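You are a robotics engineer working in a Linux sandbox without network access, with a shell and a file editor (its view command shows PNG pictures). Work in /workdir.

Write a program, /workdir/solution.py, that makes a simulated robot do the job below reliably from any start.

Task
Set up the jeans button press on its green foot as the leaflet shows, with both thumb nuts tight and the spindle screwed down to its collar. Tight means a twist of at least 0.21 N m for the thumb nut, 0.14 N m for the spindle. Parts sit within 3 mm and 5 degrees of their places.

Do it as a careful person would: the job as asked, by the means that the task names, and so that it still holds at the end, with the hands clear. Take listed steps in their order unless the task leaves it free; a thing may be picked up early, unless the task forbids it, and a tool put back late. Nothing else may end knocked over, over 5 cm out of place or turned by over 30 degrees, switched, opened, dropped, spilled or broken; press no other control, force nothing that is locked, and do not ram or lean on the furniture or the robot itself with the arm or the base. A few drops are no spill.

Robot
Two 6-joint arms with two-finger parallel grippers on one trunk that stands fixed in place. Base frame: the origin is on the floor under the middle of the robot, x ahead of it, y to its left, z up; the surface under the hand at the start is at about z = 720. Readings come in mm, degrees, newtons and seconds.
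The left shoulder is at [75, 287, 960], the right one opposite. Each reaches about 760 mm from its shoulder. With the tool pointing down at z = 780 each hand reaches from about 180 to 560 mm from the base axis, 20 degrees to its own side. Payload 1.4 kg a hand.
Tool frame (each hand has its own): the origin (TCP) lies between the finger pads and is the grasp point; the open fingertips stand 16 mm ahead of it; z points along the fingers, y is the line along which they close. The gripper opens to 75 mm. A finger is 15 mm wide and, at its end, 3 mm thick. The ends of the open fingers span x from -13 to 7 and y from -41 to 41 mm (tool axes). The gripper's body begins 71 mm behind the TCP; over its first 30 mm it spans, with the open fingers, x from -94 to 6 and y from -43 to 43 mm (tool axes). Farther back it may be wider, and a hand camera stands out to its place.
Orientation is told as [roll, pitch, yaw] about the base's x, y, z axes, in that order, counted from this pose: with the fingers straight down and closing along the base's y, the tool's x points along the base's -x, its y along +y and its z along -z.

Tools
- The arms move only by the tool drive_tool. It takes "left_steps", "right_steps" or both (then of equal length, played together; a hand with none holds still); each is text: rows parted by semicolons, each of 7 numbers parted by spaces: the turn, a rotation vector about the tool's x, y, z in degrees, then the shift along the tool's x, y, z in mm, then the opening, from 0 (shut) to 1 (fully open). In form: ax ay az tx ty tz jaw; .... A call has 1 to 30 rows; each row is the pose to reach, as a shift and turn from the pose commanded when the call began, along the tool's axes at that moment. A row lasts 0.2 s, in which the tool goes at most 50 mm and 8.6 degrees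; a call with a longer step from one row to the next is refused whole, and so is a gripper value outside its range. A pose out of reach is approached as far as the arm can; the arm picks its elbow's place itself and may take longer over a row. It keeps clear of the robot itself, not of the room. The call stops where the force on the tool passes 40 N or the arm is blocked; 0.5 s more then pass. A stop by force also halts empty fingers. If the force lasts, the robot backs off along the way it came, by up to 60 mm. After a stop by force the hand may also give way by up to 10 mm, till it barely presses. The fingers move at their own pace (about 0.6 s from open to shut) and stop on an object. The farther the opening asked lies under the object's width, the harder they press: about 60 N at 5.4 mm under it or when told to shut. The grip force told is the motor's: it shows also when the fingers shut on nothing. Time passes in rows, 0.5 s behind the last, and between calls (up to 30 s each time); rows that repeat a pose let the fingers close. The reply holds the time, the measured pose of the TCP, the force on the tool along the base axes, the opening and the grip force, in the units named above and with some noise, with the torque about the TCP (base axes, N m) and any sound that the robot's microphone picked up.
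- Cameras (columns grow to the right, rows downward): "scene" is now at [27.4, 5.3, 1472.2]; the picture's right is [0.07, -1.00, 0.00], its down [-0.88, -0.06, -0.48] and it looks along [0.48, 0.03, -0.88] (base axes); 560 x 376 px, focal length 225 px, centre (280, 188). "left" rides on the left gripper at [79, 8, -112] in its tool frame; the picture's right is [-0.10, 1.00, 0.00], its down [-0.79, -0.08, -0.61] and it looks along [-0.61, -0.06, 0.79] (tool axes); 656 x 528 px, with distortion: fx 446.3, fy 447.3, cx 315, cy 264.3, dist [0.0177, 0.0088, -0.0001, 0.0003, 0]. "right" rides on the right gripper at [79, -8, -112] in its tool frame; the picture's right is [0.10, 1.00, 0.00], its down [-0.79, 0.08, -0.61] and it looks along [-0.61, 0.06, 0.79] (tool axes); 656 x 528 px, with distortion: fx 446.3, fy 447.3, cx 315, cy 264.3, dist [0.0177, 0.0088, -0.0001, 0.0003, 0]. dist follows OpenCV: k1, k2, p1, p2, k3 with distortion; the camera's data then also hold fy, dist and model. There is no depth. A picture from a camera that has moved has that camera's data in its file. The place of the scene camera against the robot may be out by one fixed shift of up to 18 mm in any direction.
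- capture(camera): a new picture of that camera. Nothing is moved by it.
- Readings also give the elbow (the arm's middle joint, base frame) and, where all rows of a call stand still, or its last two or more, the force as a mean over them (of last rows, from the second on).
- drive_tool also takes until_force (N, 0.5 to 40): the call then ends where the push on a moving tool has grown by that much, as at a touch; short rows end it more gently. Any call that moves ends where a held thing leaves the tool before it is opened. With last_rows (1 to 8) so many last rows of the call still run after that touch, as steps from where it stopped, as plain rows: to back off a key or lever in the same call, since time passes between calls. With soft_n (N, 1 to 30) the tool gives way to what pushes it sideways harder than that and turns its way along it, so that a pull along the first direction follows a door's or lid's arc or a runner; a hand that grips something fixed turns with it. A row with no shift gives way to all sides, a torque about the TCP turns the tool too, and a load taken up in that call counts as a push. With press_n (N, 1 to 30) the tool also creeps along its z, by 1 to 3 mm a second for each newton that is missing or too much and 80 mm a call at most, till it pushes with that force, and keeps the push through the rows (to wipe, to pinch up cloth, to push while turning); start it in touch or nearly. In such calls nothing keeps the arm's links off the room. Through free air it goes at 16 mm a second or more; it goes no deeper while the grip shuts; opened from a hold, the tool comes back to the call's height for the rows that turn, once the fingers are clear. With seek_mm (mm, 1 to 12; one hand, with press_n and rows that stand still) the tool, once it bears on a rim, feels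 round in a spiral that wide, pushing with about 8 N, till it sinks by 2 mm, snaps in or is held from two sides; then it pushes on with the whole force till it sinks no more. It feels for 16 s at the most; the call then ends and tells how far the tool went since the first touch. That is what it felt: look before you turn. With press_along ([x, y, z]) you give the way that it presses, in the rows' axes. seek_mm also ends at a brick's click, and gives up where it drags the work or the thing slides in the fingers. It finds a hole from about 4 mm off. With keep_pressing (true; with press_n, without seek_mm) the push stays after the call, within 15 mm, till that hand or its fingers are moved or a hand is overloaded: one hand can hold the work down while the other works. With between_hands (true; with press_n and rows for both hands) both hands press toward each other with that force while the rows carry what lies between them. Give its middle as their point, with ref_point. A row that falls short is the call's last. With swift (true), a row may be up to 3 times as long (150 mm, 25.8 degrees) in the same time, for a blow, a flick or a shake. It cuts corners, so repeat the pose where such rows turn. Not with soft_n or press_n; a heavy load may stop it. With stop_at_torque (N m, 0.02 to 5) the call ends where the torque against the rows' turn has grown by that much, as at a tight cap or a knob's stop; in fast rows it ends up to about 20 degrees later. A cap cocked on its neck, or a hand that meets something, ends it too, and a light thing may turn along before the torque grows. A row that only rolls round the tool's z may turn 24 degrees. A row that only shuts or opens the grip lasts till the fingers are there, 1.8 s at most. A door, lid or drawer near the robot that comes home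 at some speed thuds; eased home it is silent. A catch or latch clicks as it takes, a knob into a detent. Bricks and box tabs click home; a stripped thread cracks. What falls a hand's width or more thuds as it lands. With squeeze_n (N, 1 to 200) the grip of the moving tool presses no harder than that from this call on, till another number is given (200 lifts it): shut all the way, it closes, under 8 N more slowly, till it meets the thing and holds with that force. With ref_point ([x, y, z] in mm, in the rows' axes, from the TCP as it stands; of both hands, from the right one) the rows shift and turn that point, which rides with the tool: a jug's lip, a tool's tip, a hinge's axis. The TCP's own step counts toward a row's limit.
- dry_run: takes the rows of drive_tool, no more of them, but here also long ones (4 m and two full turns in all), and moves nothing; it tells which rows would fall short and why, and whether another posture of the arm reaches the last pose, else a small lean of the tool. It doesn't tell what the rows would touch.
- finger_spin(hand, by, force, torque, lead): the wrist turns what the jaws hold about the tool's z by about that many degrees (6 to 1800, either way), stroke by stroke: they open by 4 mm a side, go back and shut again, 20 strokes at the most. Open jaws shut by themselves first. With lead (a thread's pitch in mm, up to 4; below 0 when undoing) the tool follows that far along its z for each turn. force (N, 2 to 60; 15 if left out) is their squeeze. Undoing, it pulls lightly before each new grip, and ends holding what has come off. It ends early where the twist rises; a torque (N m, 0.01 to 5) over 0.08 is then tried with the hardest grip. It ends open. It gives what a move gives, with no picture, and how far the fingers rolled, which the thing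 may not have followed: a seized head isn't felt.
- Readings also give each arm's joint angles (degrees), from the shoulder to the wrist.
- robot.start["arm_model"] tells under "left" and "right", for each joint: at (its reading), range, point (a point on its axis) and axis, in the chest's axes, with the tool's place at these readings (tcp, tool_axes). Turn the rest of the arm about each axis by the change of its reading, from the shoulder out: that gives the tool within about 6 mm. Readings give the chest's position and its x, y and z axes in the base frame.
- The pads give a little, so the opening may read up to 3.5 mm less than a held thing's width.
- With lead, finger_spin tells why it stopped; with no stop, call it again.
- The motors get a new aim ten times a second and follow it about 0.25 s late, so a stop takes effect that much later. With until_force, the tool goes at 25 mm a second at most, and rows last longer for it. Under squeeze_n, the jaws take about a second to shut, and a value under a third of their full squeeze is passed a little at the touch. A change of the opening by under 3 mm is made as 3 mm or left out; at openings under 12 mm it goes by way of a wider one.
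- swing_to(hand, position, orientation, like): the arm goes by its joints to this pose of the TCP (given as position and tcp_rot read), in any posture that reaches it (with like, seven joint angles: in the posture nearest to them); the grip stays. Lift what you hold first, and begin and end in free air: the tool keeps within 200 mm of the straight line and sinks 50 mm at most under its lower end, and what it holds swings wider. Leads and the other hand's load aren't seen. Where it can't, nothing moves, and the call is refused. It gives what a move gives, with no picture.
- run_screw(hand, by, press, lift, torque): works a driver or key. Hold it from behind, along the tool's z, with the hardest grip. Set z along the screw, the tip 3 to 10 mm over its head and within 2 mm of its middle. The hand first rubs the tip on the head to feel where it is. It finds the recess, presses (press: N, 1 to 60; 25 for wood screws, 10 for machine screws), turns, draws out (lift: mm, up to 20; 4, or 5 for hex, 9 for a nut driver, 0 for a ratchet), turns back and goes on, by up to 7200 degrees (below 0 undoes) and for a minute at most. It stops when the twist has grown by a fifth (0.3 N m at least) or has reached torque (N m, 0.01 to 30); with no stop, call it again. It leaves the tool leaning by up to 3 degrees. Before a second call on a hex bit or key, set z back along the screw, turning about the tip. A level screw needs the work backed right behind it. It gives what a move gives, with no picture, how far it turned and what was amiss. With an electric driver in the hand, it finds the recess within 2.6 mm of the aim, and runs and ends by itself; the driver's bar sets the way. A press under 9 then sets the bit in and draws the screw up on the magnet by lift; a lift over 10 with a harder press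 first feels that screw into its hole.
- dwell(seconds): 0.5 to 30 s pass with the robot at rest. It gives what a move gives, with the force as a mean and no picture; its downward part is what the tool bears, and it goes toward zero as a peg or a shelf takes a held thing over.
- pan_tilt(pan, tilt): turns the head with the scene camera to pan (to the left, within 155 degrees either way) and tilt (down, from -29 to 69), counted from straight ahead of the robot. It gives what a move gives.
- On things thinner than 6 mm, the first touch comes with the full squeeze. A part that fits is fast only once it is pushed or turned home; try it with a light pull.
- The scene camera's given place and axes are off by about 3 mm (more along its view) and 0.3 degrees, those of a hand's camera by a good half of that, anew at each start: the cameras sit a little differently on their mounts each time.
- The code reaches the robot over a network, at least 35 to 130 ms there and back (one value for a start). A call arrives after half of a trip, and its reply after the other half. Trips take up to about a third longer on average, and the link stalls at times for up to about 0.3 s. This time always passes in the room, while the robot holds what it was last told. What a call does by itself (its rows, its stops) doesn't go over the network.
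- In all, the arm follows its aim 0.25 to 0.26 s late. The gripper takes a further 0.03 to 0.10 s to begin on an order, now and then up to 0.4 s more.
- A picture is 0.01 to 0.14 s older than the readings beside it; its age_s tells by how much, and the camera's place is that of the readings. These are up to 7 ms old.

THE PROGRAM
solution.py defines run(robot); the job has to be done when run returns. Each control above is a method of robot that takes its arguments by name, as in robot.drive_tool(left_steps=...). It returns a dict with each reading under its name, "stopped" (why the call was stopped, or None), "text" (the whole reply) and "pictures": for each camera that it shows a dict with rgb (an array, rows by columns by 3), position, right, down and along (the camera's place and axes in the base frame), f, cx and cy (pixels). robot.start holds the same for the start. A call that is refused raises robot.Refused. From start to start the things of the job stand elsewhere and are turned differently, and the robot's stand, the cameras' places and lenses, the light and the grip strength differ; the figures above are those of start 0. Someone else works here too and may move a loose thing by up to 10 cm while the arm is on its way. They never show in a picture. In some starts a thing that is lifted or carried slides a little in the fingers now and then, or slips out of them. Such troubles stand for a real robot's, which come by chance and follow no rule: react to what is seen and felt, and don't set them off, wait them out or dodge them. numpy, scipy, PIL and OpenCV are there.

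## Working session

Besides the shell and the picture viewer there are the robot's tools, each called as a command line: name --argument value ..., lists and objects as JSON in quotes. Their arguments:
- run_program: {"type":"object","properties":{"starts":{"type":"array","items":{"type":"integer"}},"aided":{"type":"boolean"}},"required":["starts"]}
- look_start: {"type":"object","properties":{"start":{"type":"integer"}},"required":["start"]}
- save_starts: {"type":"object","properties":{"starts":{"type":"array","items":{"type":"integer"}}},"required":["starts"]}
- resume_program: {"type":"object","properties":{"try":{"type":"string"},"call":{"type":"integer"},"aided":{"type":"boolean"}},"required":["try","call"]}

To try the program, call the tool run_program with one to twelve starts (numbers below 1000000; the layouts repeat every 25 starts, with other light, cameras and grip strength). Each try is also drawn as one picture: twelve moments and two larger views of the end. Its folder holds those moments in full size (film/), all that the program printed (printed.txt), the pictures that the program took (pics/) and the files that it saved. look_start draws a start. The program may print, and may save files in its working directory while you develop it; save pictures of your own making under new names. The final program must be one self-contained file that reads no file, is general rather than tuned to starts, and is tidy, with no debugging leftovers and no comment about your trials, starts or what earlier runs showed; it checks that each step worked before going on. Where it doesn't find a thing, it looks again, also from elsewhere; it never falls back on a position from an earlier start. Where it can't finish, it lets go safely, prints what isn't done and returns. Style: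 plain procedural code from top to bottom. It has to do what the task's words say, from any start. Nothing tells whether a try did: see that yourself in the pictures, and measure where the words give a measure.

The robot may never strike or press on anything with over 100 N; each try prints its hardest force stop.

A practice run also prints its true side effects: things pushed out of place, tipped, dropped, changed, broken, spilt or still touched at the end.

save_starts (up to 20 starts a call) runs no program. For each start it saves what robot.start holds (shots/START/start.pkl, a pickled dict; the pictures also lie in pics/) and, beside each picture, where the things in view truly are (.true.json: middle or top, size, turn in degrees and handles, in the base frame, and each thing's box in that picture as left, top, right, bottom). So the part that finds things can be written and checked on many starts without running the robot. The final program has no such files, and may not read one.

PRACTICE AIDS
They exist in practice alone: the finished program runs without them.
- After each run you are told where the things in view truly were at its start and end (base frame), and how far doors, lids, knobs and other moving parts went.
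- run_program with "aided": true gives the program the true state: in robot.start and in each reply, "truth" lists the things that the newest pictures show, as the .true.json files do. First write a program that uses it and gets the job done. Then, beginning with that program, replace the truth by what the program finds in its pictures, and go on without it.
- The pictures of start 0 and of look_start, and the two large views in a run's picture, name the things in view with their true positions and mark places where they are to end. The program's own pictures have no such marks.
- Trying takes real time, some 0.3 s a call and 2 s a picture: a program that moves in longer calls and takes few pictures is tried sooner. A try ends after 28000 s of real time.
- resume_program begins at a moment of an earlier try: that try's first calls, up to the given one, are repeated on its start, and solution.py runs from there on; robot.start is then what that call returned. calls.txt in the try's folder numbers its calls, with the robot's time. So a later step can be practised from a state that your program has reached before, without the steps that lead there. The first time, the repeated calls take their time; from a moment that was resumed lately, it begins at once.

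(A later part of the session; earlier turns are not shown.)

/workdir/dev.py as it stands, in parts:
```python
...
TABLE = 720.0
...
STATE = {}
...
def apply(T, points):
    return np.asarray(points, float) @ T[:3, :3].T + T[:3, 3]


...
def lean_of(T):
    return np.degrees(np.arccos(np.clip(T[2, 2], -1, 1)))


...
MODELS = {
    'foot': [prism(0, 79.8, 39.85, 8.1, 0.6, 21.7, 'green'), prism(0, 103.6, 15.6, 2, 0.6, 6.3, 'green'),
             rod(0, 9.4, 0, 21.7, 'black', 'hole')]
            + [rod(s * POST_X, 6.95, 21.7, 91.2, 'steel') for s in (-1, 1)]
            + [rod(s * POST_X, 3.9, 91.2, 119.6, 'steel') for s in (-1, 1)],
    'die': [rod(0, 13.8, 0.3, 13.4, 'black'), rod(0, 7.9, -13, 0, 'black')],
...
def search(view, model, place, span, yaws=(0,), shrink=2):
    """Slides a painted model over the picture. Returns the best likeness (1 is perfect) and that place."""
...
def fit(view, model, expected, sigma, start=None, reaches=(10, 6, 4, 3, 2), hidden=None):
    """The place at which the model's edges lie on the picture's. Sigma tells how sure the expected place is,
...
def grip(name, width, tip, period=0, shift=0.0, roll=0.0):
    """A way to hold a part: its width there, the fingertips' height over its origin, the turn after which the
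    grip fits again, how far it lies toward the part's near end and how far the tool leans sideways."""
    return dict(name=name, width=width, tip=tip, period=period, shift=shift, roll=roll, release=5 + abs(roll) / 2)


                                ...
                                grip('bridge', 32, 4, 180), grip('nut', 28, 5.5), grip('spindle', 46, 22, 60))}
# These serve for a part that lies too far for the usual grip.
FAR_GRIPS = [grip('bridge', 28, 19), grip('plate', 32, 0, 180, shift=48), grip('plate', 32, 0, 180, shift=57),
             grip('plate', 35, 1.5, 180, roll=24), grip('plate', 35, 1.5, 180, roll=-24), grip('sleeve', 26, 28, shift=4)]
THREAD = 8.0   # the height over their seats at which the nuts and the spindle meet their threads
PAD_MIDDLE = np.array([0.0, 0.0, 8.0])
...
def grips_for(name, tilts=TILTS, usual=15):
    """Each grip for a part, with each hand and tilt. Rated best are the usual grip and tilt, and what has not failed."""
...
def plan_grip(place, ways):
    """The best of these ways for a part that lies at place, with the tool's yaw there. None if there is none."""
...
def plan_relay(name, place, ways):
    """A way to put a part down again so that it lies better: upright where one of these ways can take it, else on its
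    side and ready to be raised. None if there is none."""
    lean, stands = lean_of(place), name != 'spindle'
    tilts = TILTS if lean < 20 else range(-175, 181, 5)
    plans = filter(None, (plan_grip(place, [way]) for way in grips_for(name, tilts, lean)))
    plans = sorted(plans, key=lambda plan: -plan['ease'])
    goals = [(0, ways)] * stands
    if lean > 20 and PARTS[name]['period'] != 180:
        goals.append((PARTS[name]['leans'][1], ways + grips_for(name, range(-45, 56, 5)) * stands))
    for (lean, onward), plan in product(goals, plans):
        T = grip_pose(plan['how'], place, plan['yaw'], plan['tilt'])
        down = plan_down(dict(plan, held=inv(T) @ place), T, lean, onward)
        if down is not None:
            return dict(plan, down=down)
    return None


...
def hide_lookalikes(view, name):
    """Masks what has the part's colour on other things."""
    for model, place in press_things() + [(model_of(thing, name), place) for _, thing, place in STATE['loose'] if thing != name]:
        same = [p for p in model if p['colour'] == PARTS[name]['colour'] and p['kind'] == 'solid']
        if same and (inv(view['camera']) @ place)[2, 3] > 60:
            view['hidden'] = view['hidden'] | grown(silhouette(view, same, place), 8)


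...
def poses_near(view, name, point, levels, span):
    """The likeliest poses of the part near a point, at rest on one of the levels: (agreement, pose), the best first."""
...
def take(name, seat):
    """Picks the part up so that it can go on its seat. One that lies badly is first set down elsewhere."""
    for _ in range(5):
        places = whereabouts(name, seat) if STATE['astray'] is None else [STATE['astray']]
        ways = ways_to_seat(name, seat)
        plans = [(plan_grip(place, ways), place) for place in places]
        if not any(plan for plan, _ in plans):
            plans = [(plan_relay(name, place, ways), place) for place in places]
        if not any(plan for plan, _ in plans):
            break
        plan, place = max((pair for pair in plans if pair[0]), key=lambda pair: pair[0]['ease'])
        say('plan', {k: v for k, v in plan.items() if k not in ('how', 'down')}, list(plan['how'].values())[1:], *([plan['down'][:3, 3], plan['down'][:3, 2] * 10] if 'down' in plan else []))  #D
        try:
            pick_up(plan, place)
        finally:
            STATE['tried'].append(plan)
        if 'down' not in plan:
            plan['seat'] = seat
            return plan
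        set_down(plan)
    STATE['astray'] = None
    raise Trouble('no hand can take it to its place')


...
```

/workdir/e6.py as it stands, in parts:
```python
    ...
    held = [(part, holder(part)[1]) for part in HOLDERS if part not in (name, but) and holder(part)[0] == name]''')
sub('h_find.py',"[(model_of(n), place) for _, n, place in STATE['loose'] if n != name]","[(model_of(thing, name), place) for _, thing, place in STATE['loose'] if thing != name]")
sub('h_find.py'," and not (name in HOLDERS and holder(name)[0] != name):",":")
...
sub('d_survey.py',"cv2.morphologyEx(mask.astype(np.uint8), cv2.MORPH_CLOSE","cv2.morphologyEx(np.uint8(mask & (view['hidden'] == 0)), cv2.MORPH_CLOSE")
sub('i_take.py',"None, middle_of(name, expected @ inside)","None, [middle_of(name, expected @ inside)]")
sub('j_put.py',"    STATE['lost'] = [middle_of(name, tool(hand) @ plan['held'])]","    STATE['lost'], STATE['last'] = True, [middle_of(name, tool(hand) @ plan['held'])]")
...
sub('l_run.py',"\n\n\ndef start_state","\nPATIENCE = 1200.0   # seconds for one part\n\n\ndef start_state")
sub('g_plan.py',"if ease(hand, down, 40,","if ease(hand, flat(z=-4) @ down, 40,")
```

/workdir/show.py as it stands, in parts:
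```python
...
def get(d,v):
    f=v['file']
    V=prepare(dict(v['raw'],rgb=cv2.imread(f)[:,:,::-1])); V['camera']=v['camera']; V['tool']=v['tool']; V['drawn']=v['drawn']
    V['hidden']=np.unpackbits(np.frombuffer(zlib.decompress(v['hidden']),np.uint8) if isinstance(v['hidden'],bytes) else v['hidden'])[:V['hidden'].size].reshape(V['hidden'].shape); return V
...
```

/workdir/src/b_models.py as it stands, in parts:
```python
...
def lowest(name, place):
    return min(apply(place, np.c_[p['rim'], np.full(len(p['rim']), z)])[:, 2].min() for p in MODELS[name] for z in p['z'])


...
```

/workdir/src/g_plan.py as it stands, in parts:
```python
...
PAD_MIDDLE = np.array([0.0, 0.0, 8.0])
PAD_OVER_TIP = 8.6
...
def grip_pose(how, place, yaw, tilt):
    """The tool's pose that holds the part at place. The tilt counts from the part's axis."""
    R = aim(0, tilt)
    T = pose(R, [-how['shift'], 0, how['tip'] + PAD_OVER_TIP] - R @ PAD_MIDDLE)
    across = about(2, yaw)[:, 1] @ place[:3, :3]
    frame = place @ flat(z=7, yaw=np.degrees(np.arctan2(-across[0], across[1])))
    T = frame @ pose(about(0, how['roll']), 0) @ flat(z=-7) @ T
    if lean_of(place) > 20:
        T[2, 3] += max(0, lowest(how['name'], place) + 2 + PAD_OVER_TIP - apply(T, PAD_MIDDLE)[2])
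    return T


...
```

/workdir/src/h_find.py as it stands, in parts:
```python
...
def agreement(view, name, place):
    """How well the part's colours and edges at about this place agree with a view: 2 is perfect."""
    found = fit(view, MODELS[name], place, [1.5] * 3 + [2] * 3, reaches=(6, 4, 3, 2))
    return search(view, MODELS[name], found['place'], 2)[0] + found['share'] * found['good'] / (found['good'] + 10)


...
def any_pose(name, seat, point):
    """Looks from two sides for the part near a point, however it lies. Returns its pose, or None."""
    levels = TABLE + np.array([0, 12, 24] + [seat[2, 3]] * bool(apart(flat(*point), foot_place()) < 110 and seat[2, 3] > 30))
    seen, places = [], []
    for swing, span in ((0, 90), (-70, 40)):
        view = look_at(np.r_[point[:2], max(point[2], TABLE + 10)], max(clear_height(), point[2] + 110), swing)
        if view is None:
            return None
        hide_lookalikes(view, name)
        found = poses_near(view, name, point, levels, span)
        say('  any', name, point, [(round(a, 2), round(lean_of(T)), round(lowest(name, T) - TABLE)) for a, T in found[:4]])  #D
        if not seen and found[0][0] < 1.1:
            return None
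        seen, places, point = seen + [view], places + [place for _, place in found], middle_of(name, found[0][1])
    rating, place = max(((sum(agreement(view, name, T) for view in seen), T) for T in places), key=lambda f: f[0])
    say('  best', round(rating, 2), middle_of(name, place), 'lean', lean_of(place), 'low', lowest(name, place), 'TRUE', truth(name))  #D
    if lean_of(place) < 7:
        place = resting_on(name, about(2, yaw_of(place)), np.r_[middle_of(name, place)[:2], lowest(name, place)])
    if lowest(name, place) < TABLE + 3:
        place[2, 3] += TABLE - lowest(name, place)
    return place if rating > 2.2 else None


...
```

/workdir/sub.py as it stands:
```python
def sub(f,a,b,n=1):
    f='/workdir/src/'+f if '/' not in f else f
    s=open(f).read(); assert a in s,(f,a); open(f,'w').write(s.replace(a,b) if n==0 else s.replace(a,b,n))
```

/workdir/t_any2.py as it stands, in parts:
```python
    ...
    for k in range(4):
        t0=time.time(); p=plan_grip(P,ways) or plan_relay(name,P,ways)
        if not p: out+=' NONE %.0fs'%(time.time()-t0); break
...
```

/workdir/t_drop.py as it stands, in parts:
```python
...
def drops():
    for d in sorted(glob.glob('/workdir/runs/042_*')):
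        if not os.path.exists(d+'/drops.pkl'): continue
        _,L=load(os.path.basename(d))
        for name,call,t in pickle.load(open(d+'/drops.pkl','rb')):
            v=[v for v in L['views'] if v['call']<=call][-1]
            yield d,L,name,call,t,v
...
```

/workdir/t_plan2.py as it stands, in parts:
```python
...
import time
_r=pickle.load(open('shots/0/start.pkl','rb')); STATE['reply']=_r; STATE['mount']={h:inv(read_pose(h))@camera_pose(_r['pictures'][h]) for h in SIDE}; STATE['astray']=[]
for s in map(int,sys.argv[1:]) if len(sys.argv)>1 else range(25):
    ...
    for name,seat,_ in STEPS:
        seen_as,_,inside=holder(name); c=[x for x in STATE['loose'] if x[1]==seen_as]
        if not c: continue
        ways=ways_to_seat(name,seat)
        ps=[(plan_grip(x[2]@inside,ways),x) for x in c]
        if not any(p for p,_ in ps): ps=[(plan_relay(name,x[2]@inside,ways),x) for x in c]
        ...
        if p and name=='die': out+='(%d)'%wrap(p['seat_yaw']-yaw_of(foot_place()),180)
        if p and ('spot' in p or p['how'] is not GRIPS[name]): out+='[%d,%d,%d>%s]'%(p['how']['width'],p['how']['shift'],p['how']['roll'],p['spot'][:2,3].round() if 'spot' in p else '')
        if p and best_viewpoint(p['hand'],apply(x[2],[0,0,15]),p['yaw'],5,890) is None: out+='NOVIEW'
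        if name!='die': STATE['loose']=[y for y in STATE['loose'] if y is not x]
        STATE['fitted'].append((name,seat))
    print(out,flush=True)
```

```bash
cd /workdir; cat > e7.py <<'E'
from sub import sub
sub('g_plan.py',"ways + grips_for(name, range(-45, 56, 5)) * stands))","grips_for(name, range(-40, 51, 5)) if stands else ways))")
sub('g_plan.py',"            return dict(plan, down=down)\n    return None\n",'''            return dict(plan, down=down, ease=0.01 * plan['ease'])
    return None


def plan_take(name, place, ways):
    """The best way to take a part at place. One that has fallen over is stood up first, if it can stand."""
    direct = plan_grip(place, ways) if lean_of(place) < 45 or name == 'spindle' else None
    return direct or plan_relay(name, place, ways)
''')
sub('i_take.py',"""        plans = [(plan_grip(place, ways), place) for place in places]
        if not any(plan for plan, _ in plans):
            plans = [(plan_relay(name, place, ways), place) for place in places]
""","""        plans = [(plan_take(name, place, ways), place) for place in places]
""")
sub('g_plan.py',"# These serve for a part that lies too far for the usual grip.\nFAR_GRIPS","# These serve for a part that lies too far or too cramped for the usual grip.\nOTHER_GRIPS")
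sub('g_plan.py',"FAR_GRIPS","OTHER_GRIPS",0)
sub('g_plan.py',"""             grip('plate', 35, 1.5, 180, roll=24), grip('plate', 35, 1.5, 180, roll=-24), grip('sleeve', 26, 28, shift=4)]""","""               grip('plate', 35, 1.5, 180, roll=24), grip('plate', 35, 1.5, 180, roll=-24),
               grip('sleeve', 26, 28, shift=4), grip('sleeve', 26, 2)]""")
E
python3 e7.py; python3 build.py; sed -i "s/p=plan_grip(P,ways) or plan_relay(name,P,ways)/p=plan_take(name,P,ways)/" t_any2.py; python3 t_any2.py | cut -c1-220
cat > t_any3.py <<'E'
from t_drop import *
import dev
for d,L,name,call,t,v in drops():
    if name in ('sleeve','bridge'): continue
    STATE.clear(); STATE.update(L['state']); STATE.update(pickle.loads(L['snaps'][call-1])); V=get(d,v)
    STATE.update(taken={name},tried=[]); STATE['loose']=[(l,{'full block':'block','plate on rest':'rest'}.get(n,n),P) for l,n,P in STATE['loose']]
    hide_lookalikes(V,name); out=[]
    for a,P in poses_near(V,name,np.array(t['centre']),TABLE+np.array([0,12,24]),90):
        f=fit(V, MODELS[name], P, [1.5] * 3 + [2] * 3, reaches=(6, 4, 3, 2)); l=search(V, MODELS[name], f['place'], 2)[0]
        if all(abs(lean_of(P)-o[0])>20 for o in out): out.append((round(lean_of(P)),round(l,2),round(float(f['share']),2),f['good']))
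    print(d[-2:],name,t['tilt'],out[:3])
E
python3 t_any3.py
```

```text
2035 lines
11 sleeve 90: 1.66 lean 89 1.3s | l t-90 w-1 e0.01 > w-1 lean 89 [363.  18.] 1s | l t-55 w35 e0.01 > w-45 lean 10 [348.  28.] 1s | l t30 w30 e0.87
11 plate 10: 1.50 lean 10 3.2s | l t15 w4 e0.27
11 die 90: 1.28 lean 90 3.3s | l t-80 w10 e0.01 > w10 lean 90 [355.  25.] 1s | l t-50 w40 e0.01 > w-40 lean 10 [349.  29.] 1s | l t20 w20 e0.76
11 spindle 107: 1.59 lean 108 2.9s | r t115 w7 e0.01 > w37 lean 78 [332.  66.] 0s | l t40 w-37 e0.66
15 plate 90: 1.61 lean 89 3.8s NONE 1s
16 sleeve 90: 1.70 lean 86 1.2s | r t-55 w31 e0.01 > w-44 lean 11 [347.   2.] 1s | r t30 w30 e0.87
t2 die 90: 1.64 lean 91 3.3s | r t105 w14 e0.00 > w14 lean 91 [289.  -7.] 0s | l t-50 w40 e0.01 > w-40 lean 10 [319. -31.] 1s | l t20 w20 e0.74
21 sleeve 90: 1.64 lean 88 1.0s NONE 0s
21 plate 180: 1.57 lean 179 3.4s NONE 1s
21 spindle 107: 1.27 lean 77 3.1s | r t-75 w2 e0.01 > w2 lean 77 [ 311. -261.] 0s | r t55 w-22 e0.20
22 sleeve 90: 1.66 lean 90 1.0s | l t-105 w-15 e0.01 > w-15 lean 90 [335. -80.] 1s | l t65 w-25 e0.01 > w55 lean 10 [320. -87.] 1s | l t30 w30 e0.87
22 plate 176: 1.51 lean 3 3.9s | l t15 w17 e0.84
22 die 60: 1.28 lean 64 3.4s NONE 0s
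t7 die 27: 1.38 lean 83 3.4s NONE 0s
t1 nut 0 [(2, 0.9, 0.87, 104), (79, 0.91, 0.68, 89), (58, 0.91, 0.59, 74)]
11 nut 0 [(0, 0.88, 0.92, 109), (77, 0.89, 0.68, 88), (56, 0.89, 0.66, 83)]
11 plate 10 [(10, 0.61, 0.93, 228), (169, 0.59, 0.72, 229), (87, 0.72, 0.39, 104)]
11 die 90 [(90, 0.9, 0.46, 56), (9, 0.91, 0.42, 46), (32, 0.9, 0.39, 49)]
11 spindle 107 [(108, 0.87, 0.76, 201), (76, 0.92, 0.51, 93), (3, 0.85, 0.45, 73)]
15 plate 90 [(89, 0.83, 0.8, 251), (5, 0.83, 0.53, 130), (175, 0.83, 0.44, 139)]
t2 nut 0 [(2, 0.92, 0.87, 103), (58, 0.93, 0.65, 82), (78, 0.93, 0.65, 85)]
t2 die 90 [(91, 0.82, 0.88, 136), (5, 0.84, 0.58, 67), (29, 0.84, 0.58, 57)]
t2 spindle 0 [(2, 0.84, 0.67, 118), (69, 0.91, 0.44, 54)]
21 nut 0 [(5, 0.89, 0.78, 92), (77, 0.9, 0.63, 82), (57, 0.9, 0.56, 70)]
21 plate 180 [(179, 0.85, 0.76, 245), (4, 0.82, 0.73, 186)]
21 die 0 [(26, 0.76, 0.82, 80), (65, 0.79, 0.78, 80), (1, 0.78, 0.77, 89)]
21 spindle 107 [(77, 0.88, 0.44, 81), (177, 0.84, 0.39, 98)]
22 nut 0 [(4, 0.87, 0.77, 92), (77, 0.87, 0.63, 83), (179, 0.86, 0.54, 99)]
22 plate 176 [(3, 0.7, 0.85, 214), (173, 0.73, 0.8, 257)]
22 die 60 [(64, 0.77, 0.58, 66), (32, 0.75, 0.58, 58), (8, 0.75, 0.51, 55)]
22 spindle 0 [(3, 0.85, 0.66, 111), (177, 0.7, 0.36, 91), (78, 0.86, 0.21, 31)]
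t7 nut 0 [(3, 0.91, 0.83, 99), (79, 0.91, 0.63, 83), (59, 0.92, 0.56, 73)]
t7 plate 0 [(1, 0.59, 0.91, 231), (179, 0.56, 0.7, 225)]
t7 die 27 [(83, 0.79, 0.67, 81), (24, 0.78, 0.58, 73), (59, 0.78, 0.59, 59)]
t7 spindle 0 [(0, 0.85, 0.78, 135), (77, 0.87, 0.34, 48), (176, 0.66, 0.36, 93)]
```

```bash
cd /workdir; cat > e8.py <<'E'
from sub import sub
sub('g_plan.py',"""        T[2, 3] += max(0, lowest(how['name'], place) + 2 + PAD_OVER_TIP - apply(T, PAD_MIDDLE)[2])""","""        tips = lowest(how['name'], place) + (8.5 if lean_of(place) < 160 else 2)
        T[2, 3] += max(0, tips + PAD_OVER_TIP - apply(T, PAD_MIDDLE)[2])""")
sub('h_find.py',"(found['good'] + 10)","(found['good'] + 25)")
sub('h_find.py',"found[0][0] < 1.1","found[0][0] < 1.05")
sub('h_find.py',"rating > 2.2","rating > 2.1")
E
python3 e8.py; python3 build.py; python3 t_any2.py | cut -c1-200 | grep -E "sleeve|die"; sed -i "s/'full block'/'block'/; s/'plate on rest'/'rest'/; s/STATE\['astray'\]=\[\]/STATE['tried']=[]/; s/seen_as,_,inside/seen_as,inside/; s/ps=\[(plan_grip(x\[2\]@inside,ways),x) for x in c\]/ps=[(plan_take(name,x[2]@inside,ways),x) for x in c]/; /if not any(p for p,_ in ps)/d; s/'spot' in p/'down' in p/g; s/p\['spot'\]/p['down']/; s/        STATE\['fitted'\].append((name,seat))/        STATE['fitted'].append((name,seat)); STATE['taken'].add(name)/" t_plan2.py; python3 t_plan2.py 5 14 23 24
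```

```text
2036 lines
11 sleeve 90: 1.59 lean 89 1.2s | l t-90 w-1 e0.01 > w-1 lean 89 [363.  18.] 1s | l t-55 w35 e0.01 > w-45 lean 10 [348.  28.] 1s | l t30 w30 e0.87
11 die 90: 1.21 lean 90 3.3s | l t-50 w40 e0.00 > w-40 lean 10 [349.  29.] 1s | l t20 w20 e0.76
16 sleeve 90: 1.60 lean 92 1.2s | r t-55 w37 e0.01 > w-43 lean 12 [347.   3.] 1s | r t30 w30 e0.87
t2 die 90: 1.56 lean 91 3.0s | r t105 w14 e0.00 > w14 lean 91 [289.  -7.] 0s | l t-50 w40 e0.01 > w-40 lean 10 [319. -31.] 1s | l t20 w20 e0.74
21 sleeve 90: 1.57 lean 88 0.9s | r t-60 w28 e0.00 > w28 lean 88 [333. -17.] 2s | r t-55 w35 e0.01 > w-45 lean 10 [322. -32.] 1s | r t30 w30 e0.87
22 sleeve 90: 1.59 lean 90 1.1s | l t-55 w35 e0.00 > w-45 lean 10 [318.  -2.] 1s | l t30 w30 e0.87
22 die 60: 1.20 lean 64 3.1s NONE 0s
t7 die 27: 1.30 lean 83 2.5s NONE 0s
 5 die:r50/0.44(-90) sle:l30/0.87 sle:l30/0.86 pla:l30/0.20[35,0,-24>] bri:r35/0.00[28,0,0>[318. 116.]] nut:r15/0.98 nut:r35/0.77 spi:r25/0.86
14 die:r5/0.48(-90) sle:l40/0.79 sle:r45/0.75 pla:l30/0.17[35,0,-24>] bri:r40/0.73 nut:r15/0.98 nut:r20/0.89 spi:r20/0.91
23 die:l55/0.53(-90) sle:l30/0.87 sle:l30/0.87 pla:r45/0.20[32,57,0>] bri:l25/0.01[32,0,0>[347.  92.]] nut:r15/0.98 nut:r35/0.77 spi:r25/0.89
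24 die:r5/0.48(-90) sle:r35/0.81 sle:NONE pla:r50/0.07[32,48,0>] bri:r25/0.85 nut:r15/0.98 nut:r20/0.89 spi:r20/0.86
```

run_program --starts '[1,2,4,5,6,7,9,10,12,13,17,24]' --aided true

```text
start 1: the program ran to its end; ended at 454 s after 323 calls; force stops 0; side effects: press nut0 is still touched; picture: runs/043_start1/film.png
truly, at the start (base frame, mm): cup die middle [566.0, -102.0, 756.0], turned -106.0 degrees; punch plate middle [549.0, 328.0, 743.0], turned -84.0 degrees; bridge middle [343.0, 193.0, 733.0], turned 101.0 degrees; spring sleeve middle [652.0, 336.0, 738.0], turned 149.0 degrees; spring sleeve middle [374.0, 60.0, 738.0], turned -5.0 degrees; thumb nut middle [379.0, -48.0, 728.0], turned -180.0 degrees; thumb nut middle [561.0, 152.0, 728.0], turned 73.0 degrees; spindle middle [542.0, -184.0, 765.0], turned -106.0 degrees; plate rest middle [549.0, 328.0, 731.0], turned -84.0 degrees; die block middle [554.0, -146.0, 738.0], turned -106.0 degrees
truly, at the end (base frame, mm): cup die middle [467.0, 100.0, 742.0], turned -72.0 degrees; punch plate middle [467.0, 100.0, 779.0], turned -90.0 degrees; bridge middle [468.0, 99.0, 825.0], turned 90.0 degrees; spring sleeve middle [467.0, 152.0, 760.0], turned 122.0 degrees; spring sleeve middle [467.0, 47.0, 760.0], turned -13.0 degrees; thumb nut middle [467.0, 48.0, 844.0], turned -106.0 degrees; thumb nut middle [561.0, 152.0, 728.0], turned 73.0 degrees; spindle middle [542.0, -182.0, 765.0], turned -106.0 degrees; die block middle [553.0, -143.0, 738.0], turned -106.0 degrees; leaflet middle [745.0, 42.0, 853.0], turned -88.0 degrees; plate rest middle [549.0, 328.0, 731.0], turned -84.0 degrees; clamp nut middle [457.0, -600.0, 869.0], turned -90.0 degrees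; grader lid middle [457.0, -600.0, 844.0], turned -90.0 degrees; scrap tray middle [467.0, -375.0, 737.0], turned -90.0 degrees; red sieve middle [457.0, -600.0, 822.0], turned -90.0 degrees; cracked sieve middle [457.0, -600.0, 801.0], turned -90.0 degrees
The die: it is not to be seen in its place.
0.6 * part['tight']) + twists
             ~~~~~~~~~~~~^~~~~~~~~~~~~~~~~~~~~~~~~~~~~~~~~~~~~
TypeError: can't multiply sequence by non-int of type 'numpy.bool'

start 2: the program ran to its end; ended at 443 s after 332 calls; force stops 0; side effects: press nut1 is still touched; picture: runs/043_start2/film.png
truly, at the start (base frame, mm): cup die middle [496.0, -81.0, 756.0], turned -109.0 degrees; punch plate middle [455.0, 237.0, 743.0], turned -74.0 degrees; bridge middle [558.0, 76.0, 733.0], turned -12.0 degrees; spring sleeve middle [263.0, 108.0, 738.0], turned 20.0 degrees; spring sleeve middle [462.0, 346.0, 738.0], turned -69.0 degrees; thumb nut middle [353.0, -103.0, 728.0], turned 59.0 degrees; thumb nut middle [340.0, -181.0, 728.0], turned 149.0 degrees; spindle middle [468.0, -161.0, 765.0], turned -109.0 degrees; die block middle [481.0, -123.0, 738.0], turned -109.0 degrees; plate rest middle [455.0, 237.0, 731.0], turned -74.0 degrees; scrap tray middle [417.0, -425.0, 737.0], turned -90.0 degrees
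truly, at the end (base frame, mm): punch plate middle [417.0, 50.0, 779.0], turned -90.0 degrees; bridge middle [417.0, 50.0, 825.0], turned -90.0 degrees; spring sleeve middle [417.0, -2.0, 760.0], turned -120.0 degrees; thumb nut middle [353.0, -103.0, 728.0], turned 59.0 degrees; thumb nut middle [417.0, -2.0, 844.0], turned -128.0 degrees; spindle middle [468.0, -158.0, 765.0], turned -109.0 degrees; die block middle [481.0, -120.0, 738.0], turned -109.0 degrees; plate rest middle [455.0, 237.0, 731.0], turned -74.0 degrees; leaflet middle [767.0, 24.0, 853.0], turned -86.0 degrees; scrap tray middle [417.0, -425.0, 737.0], turned -90.0 degrees
0.6 * part['tight']) + twists
             ~~~~~~~~~~~~^~~~~~~~~~~~~~~~~~~~~~~~~~~~~~~~~~~~~
TypeError: can't multiply sequence by non-int of type 'numpy.bool'

start 4: the program ran to its end; ended at 521 s after 354 calls; force stops 0; side effects: press nut1 is still touched; picture: runs/043_start4/film.png
truly, at the start (base frame, mm): cup die middle [447.0, -45.0, 756.0], turned -81.0 degrees; punch plate middle [529.0, 301.0, 743.0], turned -112.0 degrees; bridge middle [345.0, 65.0, 733.0], turned 79.0 degrees; spring sleeve middle [603.0, 116.0, 738.0], turned 54.0 degrees; spring sleeve middle [416.0, 252.0, 738.0], turned 68.0 degrees; thumb nut middle [614.0, -49.0, 728.0], turned 97.0 degrees; thumb nut middle [347.0, -177.0, 728.0], turned 14.0 degrees; spindle middle [460.0, -129.0, 765.0], turned -81.0 degrees; clamp nut middle [457.0, -550.0, 869.0], turned -90.0 degrees; grader lid middle [457.0, -550.0, 844.0], turned -90.0 degrees; red sieve middle [457.0, -550.0, 822.0], turned -90.0 degrees; cracked sieve middle [457.0, -550.0, 801.0], turned -90.0 degrees; blue sieve middle [457.0, -550.0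, 780.0], turned -90.0 degrees; green sieve middle [457.0, -550.0, 759.0], turned -90.0 degrees; grader base middle [457.0, -550.0, 795.0], turned -90.0 degrees; scrap tray middle [467.0, -325.0, 737.0], turned -90.0 degrees
truly, at the end (base frame, mm): cup die middle [467.0, 150.0, 742.0], turned -40.0 degrees; punch plate middle [467.0, 150.0, 779.0], turned 90.0 degrees; bridge middle [468.0, 151.0, 825.0], turned 90.0 degrees; spring sleeve middle [467.0, 202.0, 760.0], turned 45.0 degrees; spring sleeve middle [467.0, 98.0, 760.0], turned 41.0 degrees; thumb nut middle [614.0, -49.0, 728.0], turned 97.0 degrees; thumb nut middle [467.0, 98.0, 844.0], turned 128.0 degrees; spindle middle [459.0, -128.0, 765.0], turned -81.0 degrees; die block middle [453.0, -88.0, 738.0], turned -81.0 degrees; plate rest middle [530.0, 301.0, 731.0], turned -112.0 degrees; leaflet middle [773.0, 218.0, 853.0], turned -79.0 degrees; clamp nut middle [457.0, -550.0, 869.0], turned -90.0 degrees; grader lid middle [457.0, -550.0, 844.0], turned -90.0 degrees; red sieve middle [457.0, -550.0, 822.0], turned -90.0 degrees; cracked sieve middle [457.0, -550.0, 801.0], turned -90.0 degrees; scrap tray middle [467.0, -325.0, 737.0], turned -90.0 degrees
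The sleeve: it is not where it was seen.
0.6 * part['tight']) + twists
             ~~~~~~~~~~~~^~~~~~~~~~~~~~~~~~~~~~~~~~~~~~~~~~~~~
TypeError: can't multiply sequence by non-int of type 'numpy.bool'

start 5: the program ran to its end; ended at 1633 s after 936 calls; force stops 0; side effects: press bridge on the floor; picture: runs/043_start5/film.png
truly, at the start (base frame, mm): cup die middle [541.0, -212.0, 756.0], turned -140.0 degrees; punch plate middle [659.0, 85.0, 743.0], turned -136.0 degrees; bridge middle [624.0, -86.0, 733.0], turned 100.0 degrees; spring sleeve middle [281.0, -52.0, 738.0], turned -177.0 degrees; spring sleeve middle [521.0, 145.0, 738.0], turned 57.0 degrees; thumb nut middle [440.0, 38.0, 728.0], turned 11.0 degrees; thumb nut middle [346.0, 5.0, 728.0], turned 6.0 degrees; spindle middle [476.0, -266.0, 765.0], turned -140.0 degrees; die block middle [507.0, -241.0, 738.0], turned -140.0 degrees; scrap tray middle [136.0, -383.0, 737.0], turned -135.0 degrees; leaflet middle [705.0, -314.0, 853.0], turned -136.0 degrees
truly, at the end (base frame, mm): punch plate middle [472.0, -48.0, 779.0], turned -135.0 degrees; spring sleeve middle [435.0, -84.0, 760.0], turned -162.0 degrees; thumb nut middle [440.0, 38.0, 728.0], turned 11.0 degrees; thumb nut middle [346.0, 5.0, 728.0], turned 6.0 degrees; spindle middle [476.0, -266.0, 765.0], turned -140.0 degrees; scrap tray middle [136.0, -383.0, 737.0], turned -135.0 degrees; die block middle [506.0, -240.0, 738.0], turned -140.0 degrees; clamp nut middle [-30.0, -535.0, 869.0], turned -135.0 degrees
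The die: it is not where it was seen.
The bridge: it is nowhere to be seen.
The bridge: it is nowhere to be seen.
The bridge: it is nowhere to be seen.
The bridge: it is nowhere to be seen.
The bridge: it is nowhere to be seen.
The bridge: it is nowhere to be seen.
The bridge: it is nowhere to be seen.
Stopped, as the bridge does not get to its place. Not done: bridge, nut, nut, spindle.

start 6: the program ran to its end; ended at 650 s after 441 calls; force stops 0; side effects: none; picture: runs/043_start6/film.png
truly, at the start (base frame, mm): cup die middle [519.0, -196.0, 756.0], turned -78.0 degrees; punch plate middle [690.0, 260.0, 743.0], turned -89.0 degrees; bridge middle [463.0, 402.0, 733.0], turned -80.0 degrees; spring sleeve middle [423.0, 282.0, 738.0], turned -63.0 degrees; spring sleeve middle [410.0, 22.0, 738.0], turned 10.0 degrees; thumb nut middle [412.0, 149.0, 728.0], turned -139.0 degrees; thumb nut middle [649.0, 21.0, 728.0], turned -150.0 degrees; spindle middle [536.0, -279.0, 765.0], turned -78.0 degrees; die block middle [528.0, -240.0, 738.0], turned -78.0 degrees
truly, at the end (base frame, mm): cup die middle [517.0, 50.0, 742.0], turned -31.0 degrees; punch plate middle [518.0, 50.0, 779.0], turned -90.0 degrees; bridge middle [517.0, 50.0, 825.0], turned 90.0 degrees; spring sleeve middle [518.0, -2.0, 760.0], turned -93.0 degrees; spring sleeve middle [517.0, 102.0, 760.0], turned 30.0 degrees; thumb nut middle [517.0, -2.0, 845.0], turned 140.0 degrees; thumb nut middle [649.0, 21.0, 728.0], turned -150.0 degrees; spindle middle [535.0, -276.0, 765.0], turned -78.0 degrees; clamp nut middle [507.0, -650.0, 869.0], turned -90.0 degrees; scrap tray middle [517.0, -425.0, 737.0], turned -90.0 degrees; die block middle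 [526.0, -237.0, 738.0], turned -78.0 degrees; grader lid middle [507.0, -650.0, 844.0], turned -90.0 degrees
The die: it is not to be seen in its place.
The nut: it is not to be seen in its place.
The nut: it is not to be seen in its place.
The nut: it is not to be seen in its place.
The nut: it is not to be seen in its place.
The nut: it is not to be seen in its place.
The nut: it is not to be seen in its place.
The nut: it is not to be seen in its place.
The nut: it is not to be seen in its place.
The nut: it is not to be seen in its place.
The nut: it is not to be seen in its place.
The nut: it is not to be seen in its place.
The nut: it is not to be seen in its place.
Stopped, as the nut does not get to its place. Not done: nut, nut, spindle.

start 7: the program ran to its end; ended at 434 s after 324 calls; force stops 0; side effects: press nut0 is still touched; picture: runs/043_start7/film.png
truly, at the start (base frame, mm): cup die middle [542.0, -54.0, 756.0], turned -111.0 degrees; punch plate middle [448.0, 249.0, 743.0], turned -70.0 degrees; bridge middle [296.0, 318.0, 733.0], turned 114.0 degrees; spring sleeve middle [491.0, 357.0, 738.0], turned -73.0 degrees; spring sleeve middle [527.0, 167.0, 738.0], turned -37.0 degrees; thumb nut middle [412.0, -292.0, 728.0], turned -154.0 degrees; thumb nut middle [517.0, 57.0, 728.0], turned -39.0 degrees; spindle middle [511.0, -133.0, 765.0], turned -111.0 degrees; plate rest middle [448.0, 249.0, 731.0], turned -70.0 degrees; die block middle [525.0, -96.0, 738.0], turned -111.0 degrees
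truly, at the end (base frame, mm): cup die middle [417.0, 50.0, 742.0], turned -70.0 degrees; punch plate middle [417.0, 50.0, 779.0], turned -90.0 degrees; bridge middle [417.0, 50.0, 825.0], turned 90.0 degrees; spring sleeve middle [417.0, -2.0, 760.0], turned -124.0 degrees; thumb nut middle [417.0, -2.0, 845.0], turned 4.0 degrees; thumb nut middle [517.0, 57.0, 728.0], turned -39.0 degrees; spindle middle [510.0, -132.0, 765.0], turned -110.0 degrees; die block middle [524.0, -94.0, 738.0], turned -110.0 degrees; plate rest middle [448.0, 249.0, 731.0], turned -70.0 degrees; leaflet middle [735.0, 19.0, 853.0], turned -91.0 degrees; scrap tray middle [417.0, -425.0, 737.0], turned -90.0 degrees
0.6 * part['tight']) + twists
             ~~~~~~~~~~~~^~~~~~~~~~~~~~~~~~~~~~~~~~~~~~~~~~~~~
TypeError: can't multiply sequence by non-int of type 'numpy.bool'

start 9: the program ran to its end; ended at 453 s after 325 calls; force stops 0; side effects: press nut1 is still touched; picture: runs/043_start9/film.png
truly, at the start (base frame, mm): cup die middle [452.0, -185.0, 756.0], turned -64.0 degrees; punch plate middle [545.0, 285.0, 743.0], turned -78.0 degrees; bridge middle [427.0, 284.0, 733.0], turned 101.0 degrees; spring sleeve middle [387.0, 176.0, 738.0], turned 168.0 degrees; spring sleeve middle [430.0, 88.0, 738.0], turned -33.0 degrees; thumb nut middle [660.0, 60.0, 728.0], turned 2.0 degrees; thumb nut middle [402.0, -104.0, 728.0], turned -100.0 degrees; spindle middle [489.0, -261.0, 765.0], turned -64.0 degrees; die block middle [472.0, -225.0, 738.0], turned -64.0 degrees; plate rest middle [545.0, 285.0, 731.0], turned -78.0 degrees
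truly, at the end (base frame, mm): punch plate middle [517.0, 51.0, 779.0], turned -90.0 degrees; bridge middle [518.0, 49.0, 825.0], turned 90.0 degrees; spring sleeve middle [517.0, -2.0, 760.0], turned -33.0 degrees; thumb nut middle [517.0, -2.0, 845.0], turned 49.0 degrees; spindle middle [488.0, -259.0, 765.0], turned -64.0 degrees; die block middle [470.0, -223.0, 738.0], turned -64.0 degrees; plate rest middle [545.0, 285.0, 731.0], turned -78.0 degrees; leaflet middle [843.0, -9.0, 853.0], turned -94.0 degrees; scrap tray middle [517.0, -425.0, 737.0], turned -90.0 degrees
0.6 * part['tight']) + twists
             ~~~~~~~~~~~~^~~~~~~~~~~~~~~~~~~~~~~~~~~~~~~~~~~~~
TypeError: can't multiply sequence by non-int of type 'numpy.bool'

start 10: the program ran to its end; ended at 580 s after 397 calls; force stops 0; side effects: press nut1 is still touched; picture: runs/043_start10/film.png
truly, at the start (base frame, mm): cup die middle [477.0, -129.0, 756.0], turned -62.0 degrees; punch plate middle [663.0, 233.0, 743.0], turned -73.0 degrees; bridge middle [406.0, 205.0, 733.0], turned 104.0 degrees; spring sleeve middle [440.0, 6.0, 738.0], turned -71.0 degrees; spring sleeve middle [522.0, 267.0, 738.0], turned -87.0 degrees; thumb nut middle [613.0, -82.0, 728.0], turned -149.0 degrees; spindle middle [517.0, -204.0, 765.0], turned -62.0 degrees; die block middle [498.0, -169.0, 738.0], turned -62.0 degrees; plate rest middle [663.0, 233.0, 731.0], turned -73.0 degrees
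truly, at the end (base frame, mm): cup die middle [517.0, 50.0, 742.0], turned -17.0 degrees; punch plate middle [517.0, 50.0, 779.0], turned -90.0 degrees; bridge middle [517.0, 50.0, 825.0], turned 90.0 degrees; thumb nut middle [613.0, -82.0, 728.0], turned -149.0 degrees; thumb nut middle [517.0, -2.0, 845.0], turned -151.0 degrees; spindle middle [516.0, -202.0, 765.0], turned -62.0 degrees; die block middle [497.0, -167.0, 738.0], turned -62.0 degrees; plate rest middle [663.0, 232.0, 731.0], turned -73.0 degrees; leaflet middle [853.0, -27.0, 853.0], turned -85.0 degrees; scrap tray middle [517.0, -425.0, 737.0], turned -90.0 degrees
The die: it does not come in line with its place.
The die: it does not come in line with its place.
0.6 * part['tight']) + twists
             ~~~~~~~~~~~~^~~~~~~~~~~~~~~~~~~~~~~~~~~~~~~~~~~~~
TypeError: can't multiply sequence by non-int of type 'numpy.bool'

start 12: the program ran to its end; ended at 444 s after 318 calls; force stops 0; side effects: press nut0 is still touched; picture: runs/043_start12/film.png
truly, at the start (base frame, mm): cup die middle [532.0, -5.0, 756.0], turned -54.0 degrees; punch plate middle [417.0, 386.0, 743.0], turned -57.0 degrees; bridge middle [335.0, 211.0, 733.0], turned 60.0 degrees; spring sleeve middle [466.0, 256.0, 738.0], turned -44.0 degrees; spring sleeve middle [342.0, 40.0, 738.0], turned 65.0 degrees; thumb nut middle [547.0, 117.0, 728.0], turned -13.0 degrees; thumb nut middle [409.0, -230.0, 728.0], turned 73.0 degrees; spindle middle [582.0, -74.0, 765.0], turned -54.0 degrees; plate rest middle [417.0, 386.0, 731.0], turned -57.0 degrees; die block middle [559.0, -42.0, 738.0], turned -54.0 degrees; scrap tray middle [417.0, -375.0, 737.0], turned -90.0 degrees
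truly, at the end (base frame, mm): cup die middle [417.0, 100.0, 742.0], turned -11.0 degrees; punch plate middle [417.0, 99.0, 779.0], turned -90.0 degrees; bridge middle [417.0, 101.0, 825.0], turned 90.0 degrees; spring sleeve middle [417.0, 151.0, 760.0], turned -60.0 degrees; spring sleeve middle [417.0, 48.0, 760.0], turned 57.0 degrees; thumb nut middle [417.0, 48.0, 844.0], turned 82.0 degrees; thumb nut middle [409.0, -230.0, 728.0], turned 73.0 degrees; spindle middle [581.0, -73.0, 765.0], turned -54.0 degrees; die block middle [557.0, -41.0, 738.0], turned -54.0 degrees; leaflet middle [751.0, 114.0, 853.0], turned -92.0 degrees; plate rest middle [417.0, 386.0, 731.0], turned -57.0 degrees; clamp nut middle [407.0, -600.0, 869.0], turned -90.0 degrees; grader lid middle [407.0, -600.0, 844.0], turned -90.0 degrees; scrap tray middle [417.0, -375.0, 737.0], turned -90.0 degrees; red sieve middle [407.0, -600.0, 822.0], turned -90.0 degrees; cracked sieve middle [407.0, -600.0, 801.0], turned -90.0 degrees
0.6 * part['tight']) + twists
             ~~~~~~~~~~~~^~~~~~~~~~~~~~~~~~~~~~~~~~~~~~~~~~~~~
TypeError: can't multiply sequence by non-int of type 'numpy.bool'

start 13: the program ran to its end; ended at 509 s after 361 calls; force stops 0; side effects: press nut1 is still touched; picture: runs/043_start13/film.png
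truly, at the start (base frame, mm): cup die middle [519.0, -164.0, 756.0], turned -66.0 degrees; punch plate middle [537.0, 272.0, 743.0], turned -93.0 degrees; bridge middle [395.0, 134.0, 733.0], turned 124.0 degrees; spring sleeve middle [653.0, 222.0, 738.0], turned 39.0 degrees; thumb nut middle [664.0, 69.0, 728.0], turned 137.0 degrees; thumb nut middle [347.0, -175.0, 728.0], turned 110.0 degrees; spindle middle [554.0, -241.0, 765.0], turned -66.0 degrees; plate rest middle [537.0, 272.0, 731.0], turned -93.0 degrees; die block middle [537.0, -205.0, 738.0], turned -66.0 degrees
truly, at the end (base frame, mm): cup die middle [517.0, 50.0, 742.0], turned -20.0 degrees; punch plate middle [518.0, 50.0, 779.0], turned -90.0 degrees; bridge middle [517.0, 50.0, 825.0], turned 90.0 degrees; spring sleeve middle [517.0, -2.0, 760.0], turned 17.0 degrees; spring sleeve middle [517.0, 102.0, 760.0], turned 122.0 degrees; thumb nut middle [664.0, 69.0, 728.0], turned 137.0 degrees; thumb nut middle [517.0, -2.0, 845.0], turned -48.0 degrees; spindle middle [552.0, -239.0, 765.0], turned -66.0 degrees; die block middle [535.0, -202.0, 738.0], turned -66.0 degrees; plate rest middle [536.0, 272.0, 731.0], turned -93.0 degrees; leaflet middle [824.0, 123.0, 853.0], turned -98.0 degrees; scrap tray middle [517.0, -425.0, 737.0], turned -90.0 degrees
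The sleeve: it is not where it was seen.
0.6 * part['tight']) + twists
             ~~~~~~~~~~~~^~~~~~~~~~~~~~~~~~~~~~~~~~~~~~~~~~~~~
TypeError: can't multiply sequence by non-int of type 'numpy.bool'

start 17: the program ran to its end; ended at 477 s after 348 calls; force stops 0; side effects: press nut0 is still touched; picture: runs/043_start17/film.png
truly, at the start (base frame, mm): cup die middle [557.0, -127.0, 756.0], turned -119.0 degrees; punch plate middle [563.0, 167.0, 743.0], turned -115.0 degrees; bridge middle [354.0, 372.0, 733.0], turned 162.0 degrees; spring sleeve middle [360.0, 167.0, 738.0], turned 7.0 degrees; spring sleeve middle [256.0, 151.0, 738.0], turned -122.0 degrees; thumb nut middle [263.0, 77.0, 728.0], turned -78.0 degrees; thumb nut middle [527.0, -14.0, 728.0], turned -79.0 degrees; spindle middle [516.0, -202.0, 765.0], turned -119.0 degrees; clamp nut middle [407.0, -650.0, 869.0], turned -90.0 degrees; scrap tray middle [417.0, -425.0, 737.0], turned -90.0 degrees; grader lid middle [407.0, -650.0, 844.0], turned -90.0 degrees; red sieve middle [407.0, -650.0, 822.0], turned -90.0 degrees; cracked sieve middle [407.0, -650.0, 801.0], turned -90.0 degrees; blue sieve middle [407.0, -650.0, 780.0], turned -90.0 degrees; green sieve middle [407.0, -650.0, 759.0], turned -90.0 degrees; plate rest middle [563.0, 167.0, 731.0], turned -115.0 degrees
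truly, at the end (base frame, mm): cup die middle [418.0, 50.0, 742.0], turned -81.0 degrees; punch plate middle [416.0, 50.0, 779.0], turned 90.0 degrees; bridge middle [417.0, 49.0, 825.0], turned 90.0 degrees; spring sleeve middle [417.0, -2.0, 760.0], turned -10.0 degrees; thumb nut middle [417.0, -2.0, 845.0], turned 34.0 degrees; thumb nut middle [527.0, -14.0, 728.0], turned -79.0 degrees; spindle middle [516.0, -201.0, 765.0], turned -118.0 degrees; die block middle [535.0, -165.0, 738.0], turned -118.0 degrees; plate rest middle [563.0, 167.0, 731.0], turned -115.0 degrees; leaflet middle [759.0, -33.0, 853.0], turned -90.0 degrees; scrap tray middle [417.0, -425.0, 737.0], turned -90.0 degrees
0.6 * part['tight']) + twists
             ~~~~~~~~~~~~^~~~~~~~~~~~~~~~~~~~~~~~~~~~~~~~~~~~~
TypeError: can't multiply sequence by non-int of type 'numpy.bool'

start 24: the program ran to its end; ended at 349 s after 225 calls; force stops 0; side effects: none; picture: runs/043_start24/film.png
truly, at the start (base frame, mm): cup die middle [371.0, -341.0, 756.0], turned -133.0 degrees; punch plate middle [752.0, -54.0, 743.0], turned -172.0 degrees; bridge middle [451.0, 99.0, 733.0], turned -158.0 degrees; spring sleeve middle [756.0, 102.0, 738.0], turned 6.0 degrees; spring sleeve middle [624.0, -82.0, 738.0], turned -149.0 degrees; thumb nut middle [364.0, -91.0, 728.0], turned -78.0 degrees; thumb nut middle [493.0, -236.0, 728.0], turned 40.0 degrees; spindle middle [313.0, -404.0, 765.0], turned -133.0 degrees; die block middle [340.0, -374.0, 738.0], turned -133.0 degrees; leaflet middle [633.0, -374.0, 853.0], turned -141.0 degrees; scrap tray middle [136.0, -454.0, 737.0], turned -135.0 degrees
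truly, at the end (base frame, mm): cup die middle [471.0, -118.0, 742.0], turned 155.0 degrees; punch plate middle [752.0, -54.0, 743.0], turned -172.0 degrees; bridge middle [451.0, 99.0, 733.0], turned -158.0 degrees; spring sleeve middle [756.0, 102.0, 738.0], turned 6.0 degrees; spring sleeve middle [435.0, -155.0, 760.0], turned -144.0 degrees; thumb nut middle [364.0, -91.0, 728.0], turned -78.0 degrees; thumb nut middle [493.0, -236.0, 728.0], turned 40.0 degrees; spindle middle [313.0, -404.0, 765.0], turned -133.0 degrees; die block middle [340.0, -374.0, 738.0], turned -133.0 degrees; scrap tray middle [136.0, -454.0, 737.0], turned -135.0 degrees; leaflet middle [633.0, -374.0, 853.0], turned -141.0 degrees
The sleeve: no hand can take it to its place.
The sleeve: no hand can take it to its place.
The sleeve: no hand can take it to its place.
The sleeve: no hand can take it to its place.
The sleeve: no hand can take it to its place.
The sleeve: no hand can take it to its place.
The sleeve: no hand can take it to its place.
The sleeve: no hand can take it to its place.
The sleeve: no hand can take it to its place.
The sleeve: no hand can take it to its place.
The sleeve: no hand can take it to its place.
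The sleeve: no hand can take it to its place.
Stopped, as the sleeve does not get to its place. Not done: sleeve, plate, bridge, nut, nut, spindle.
```

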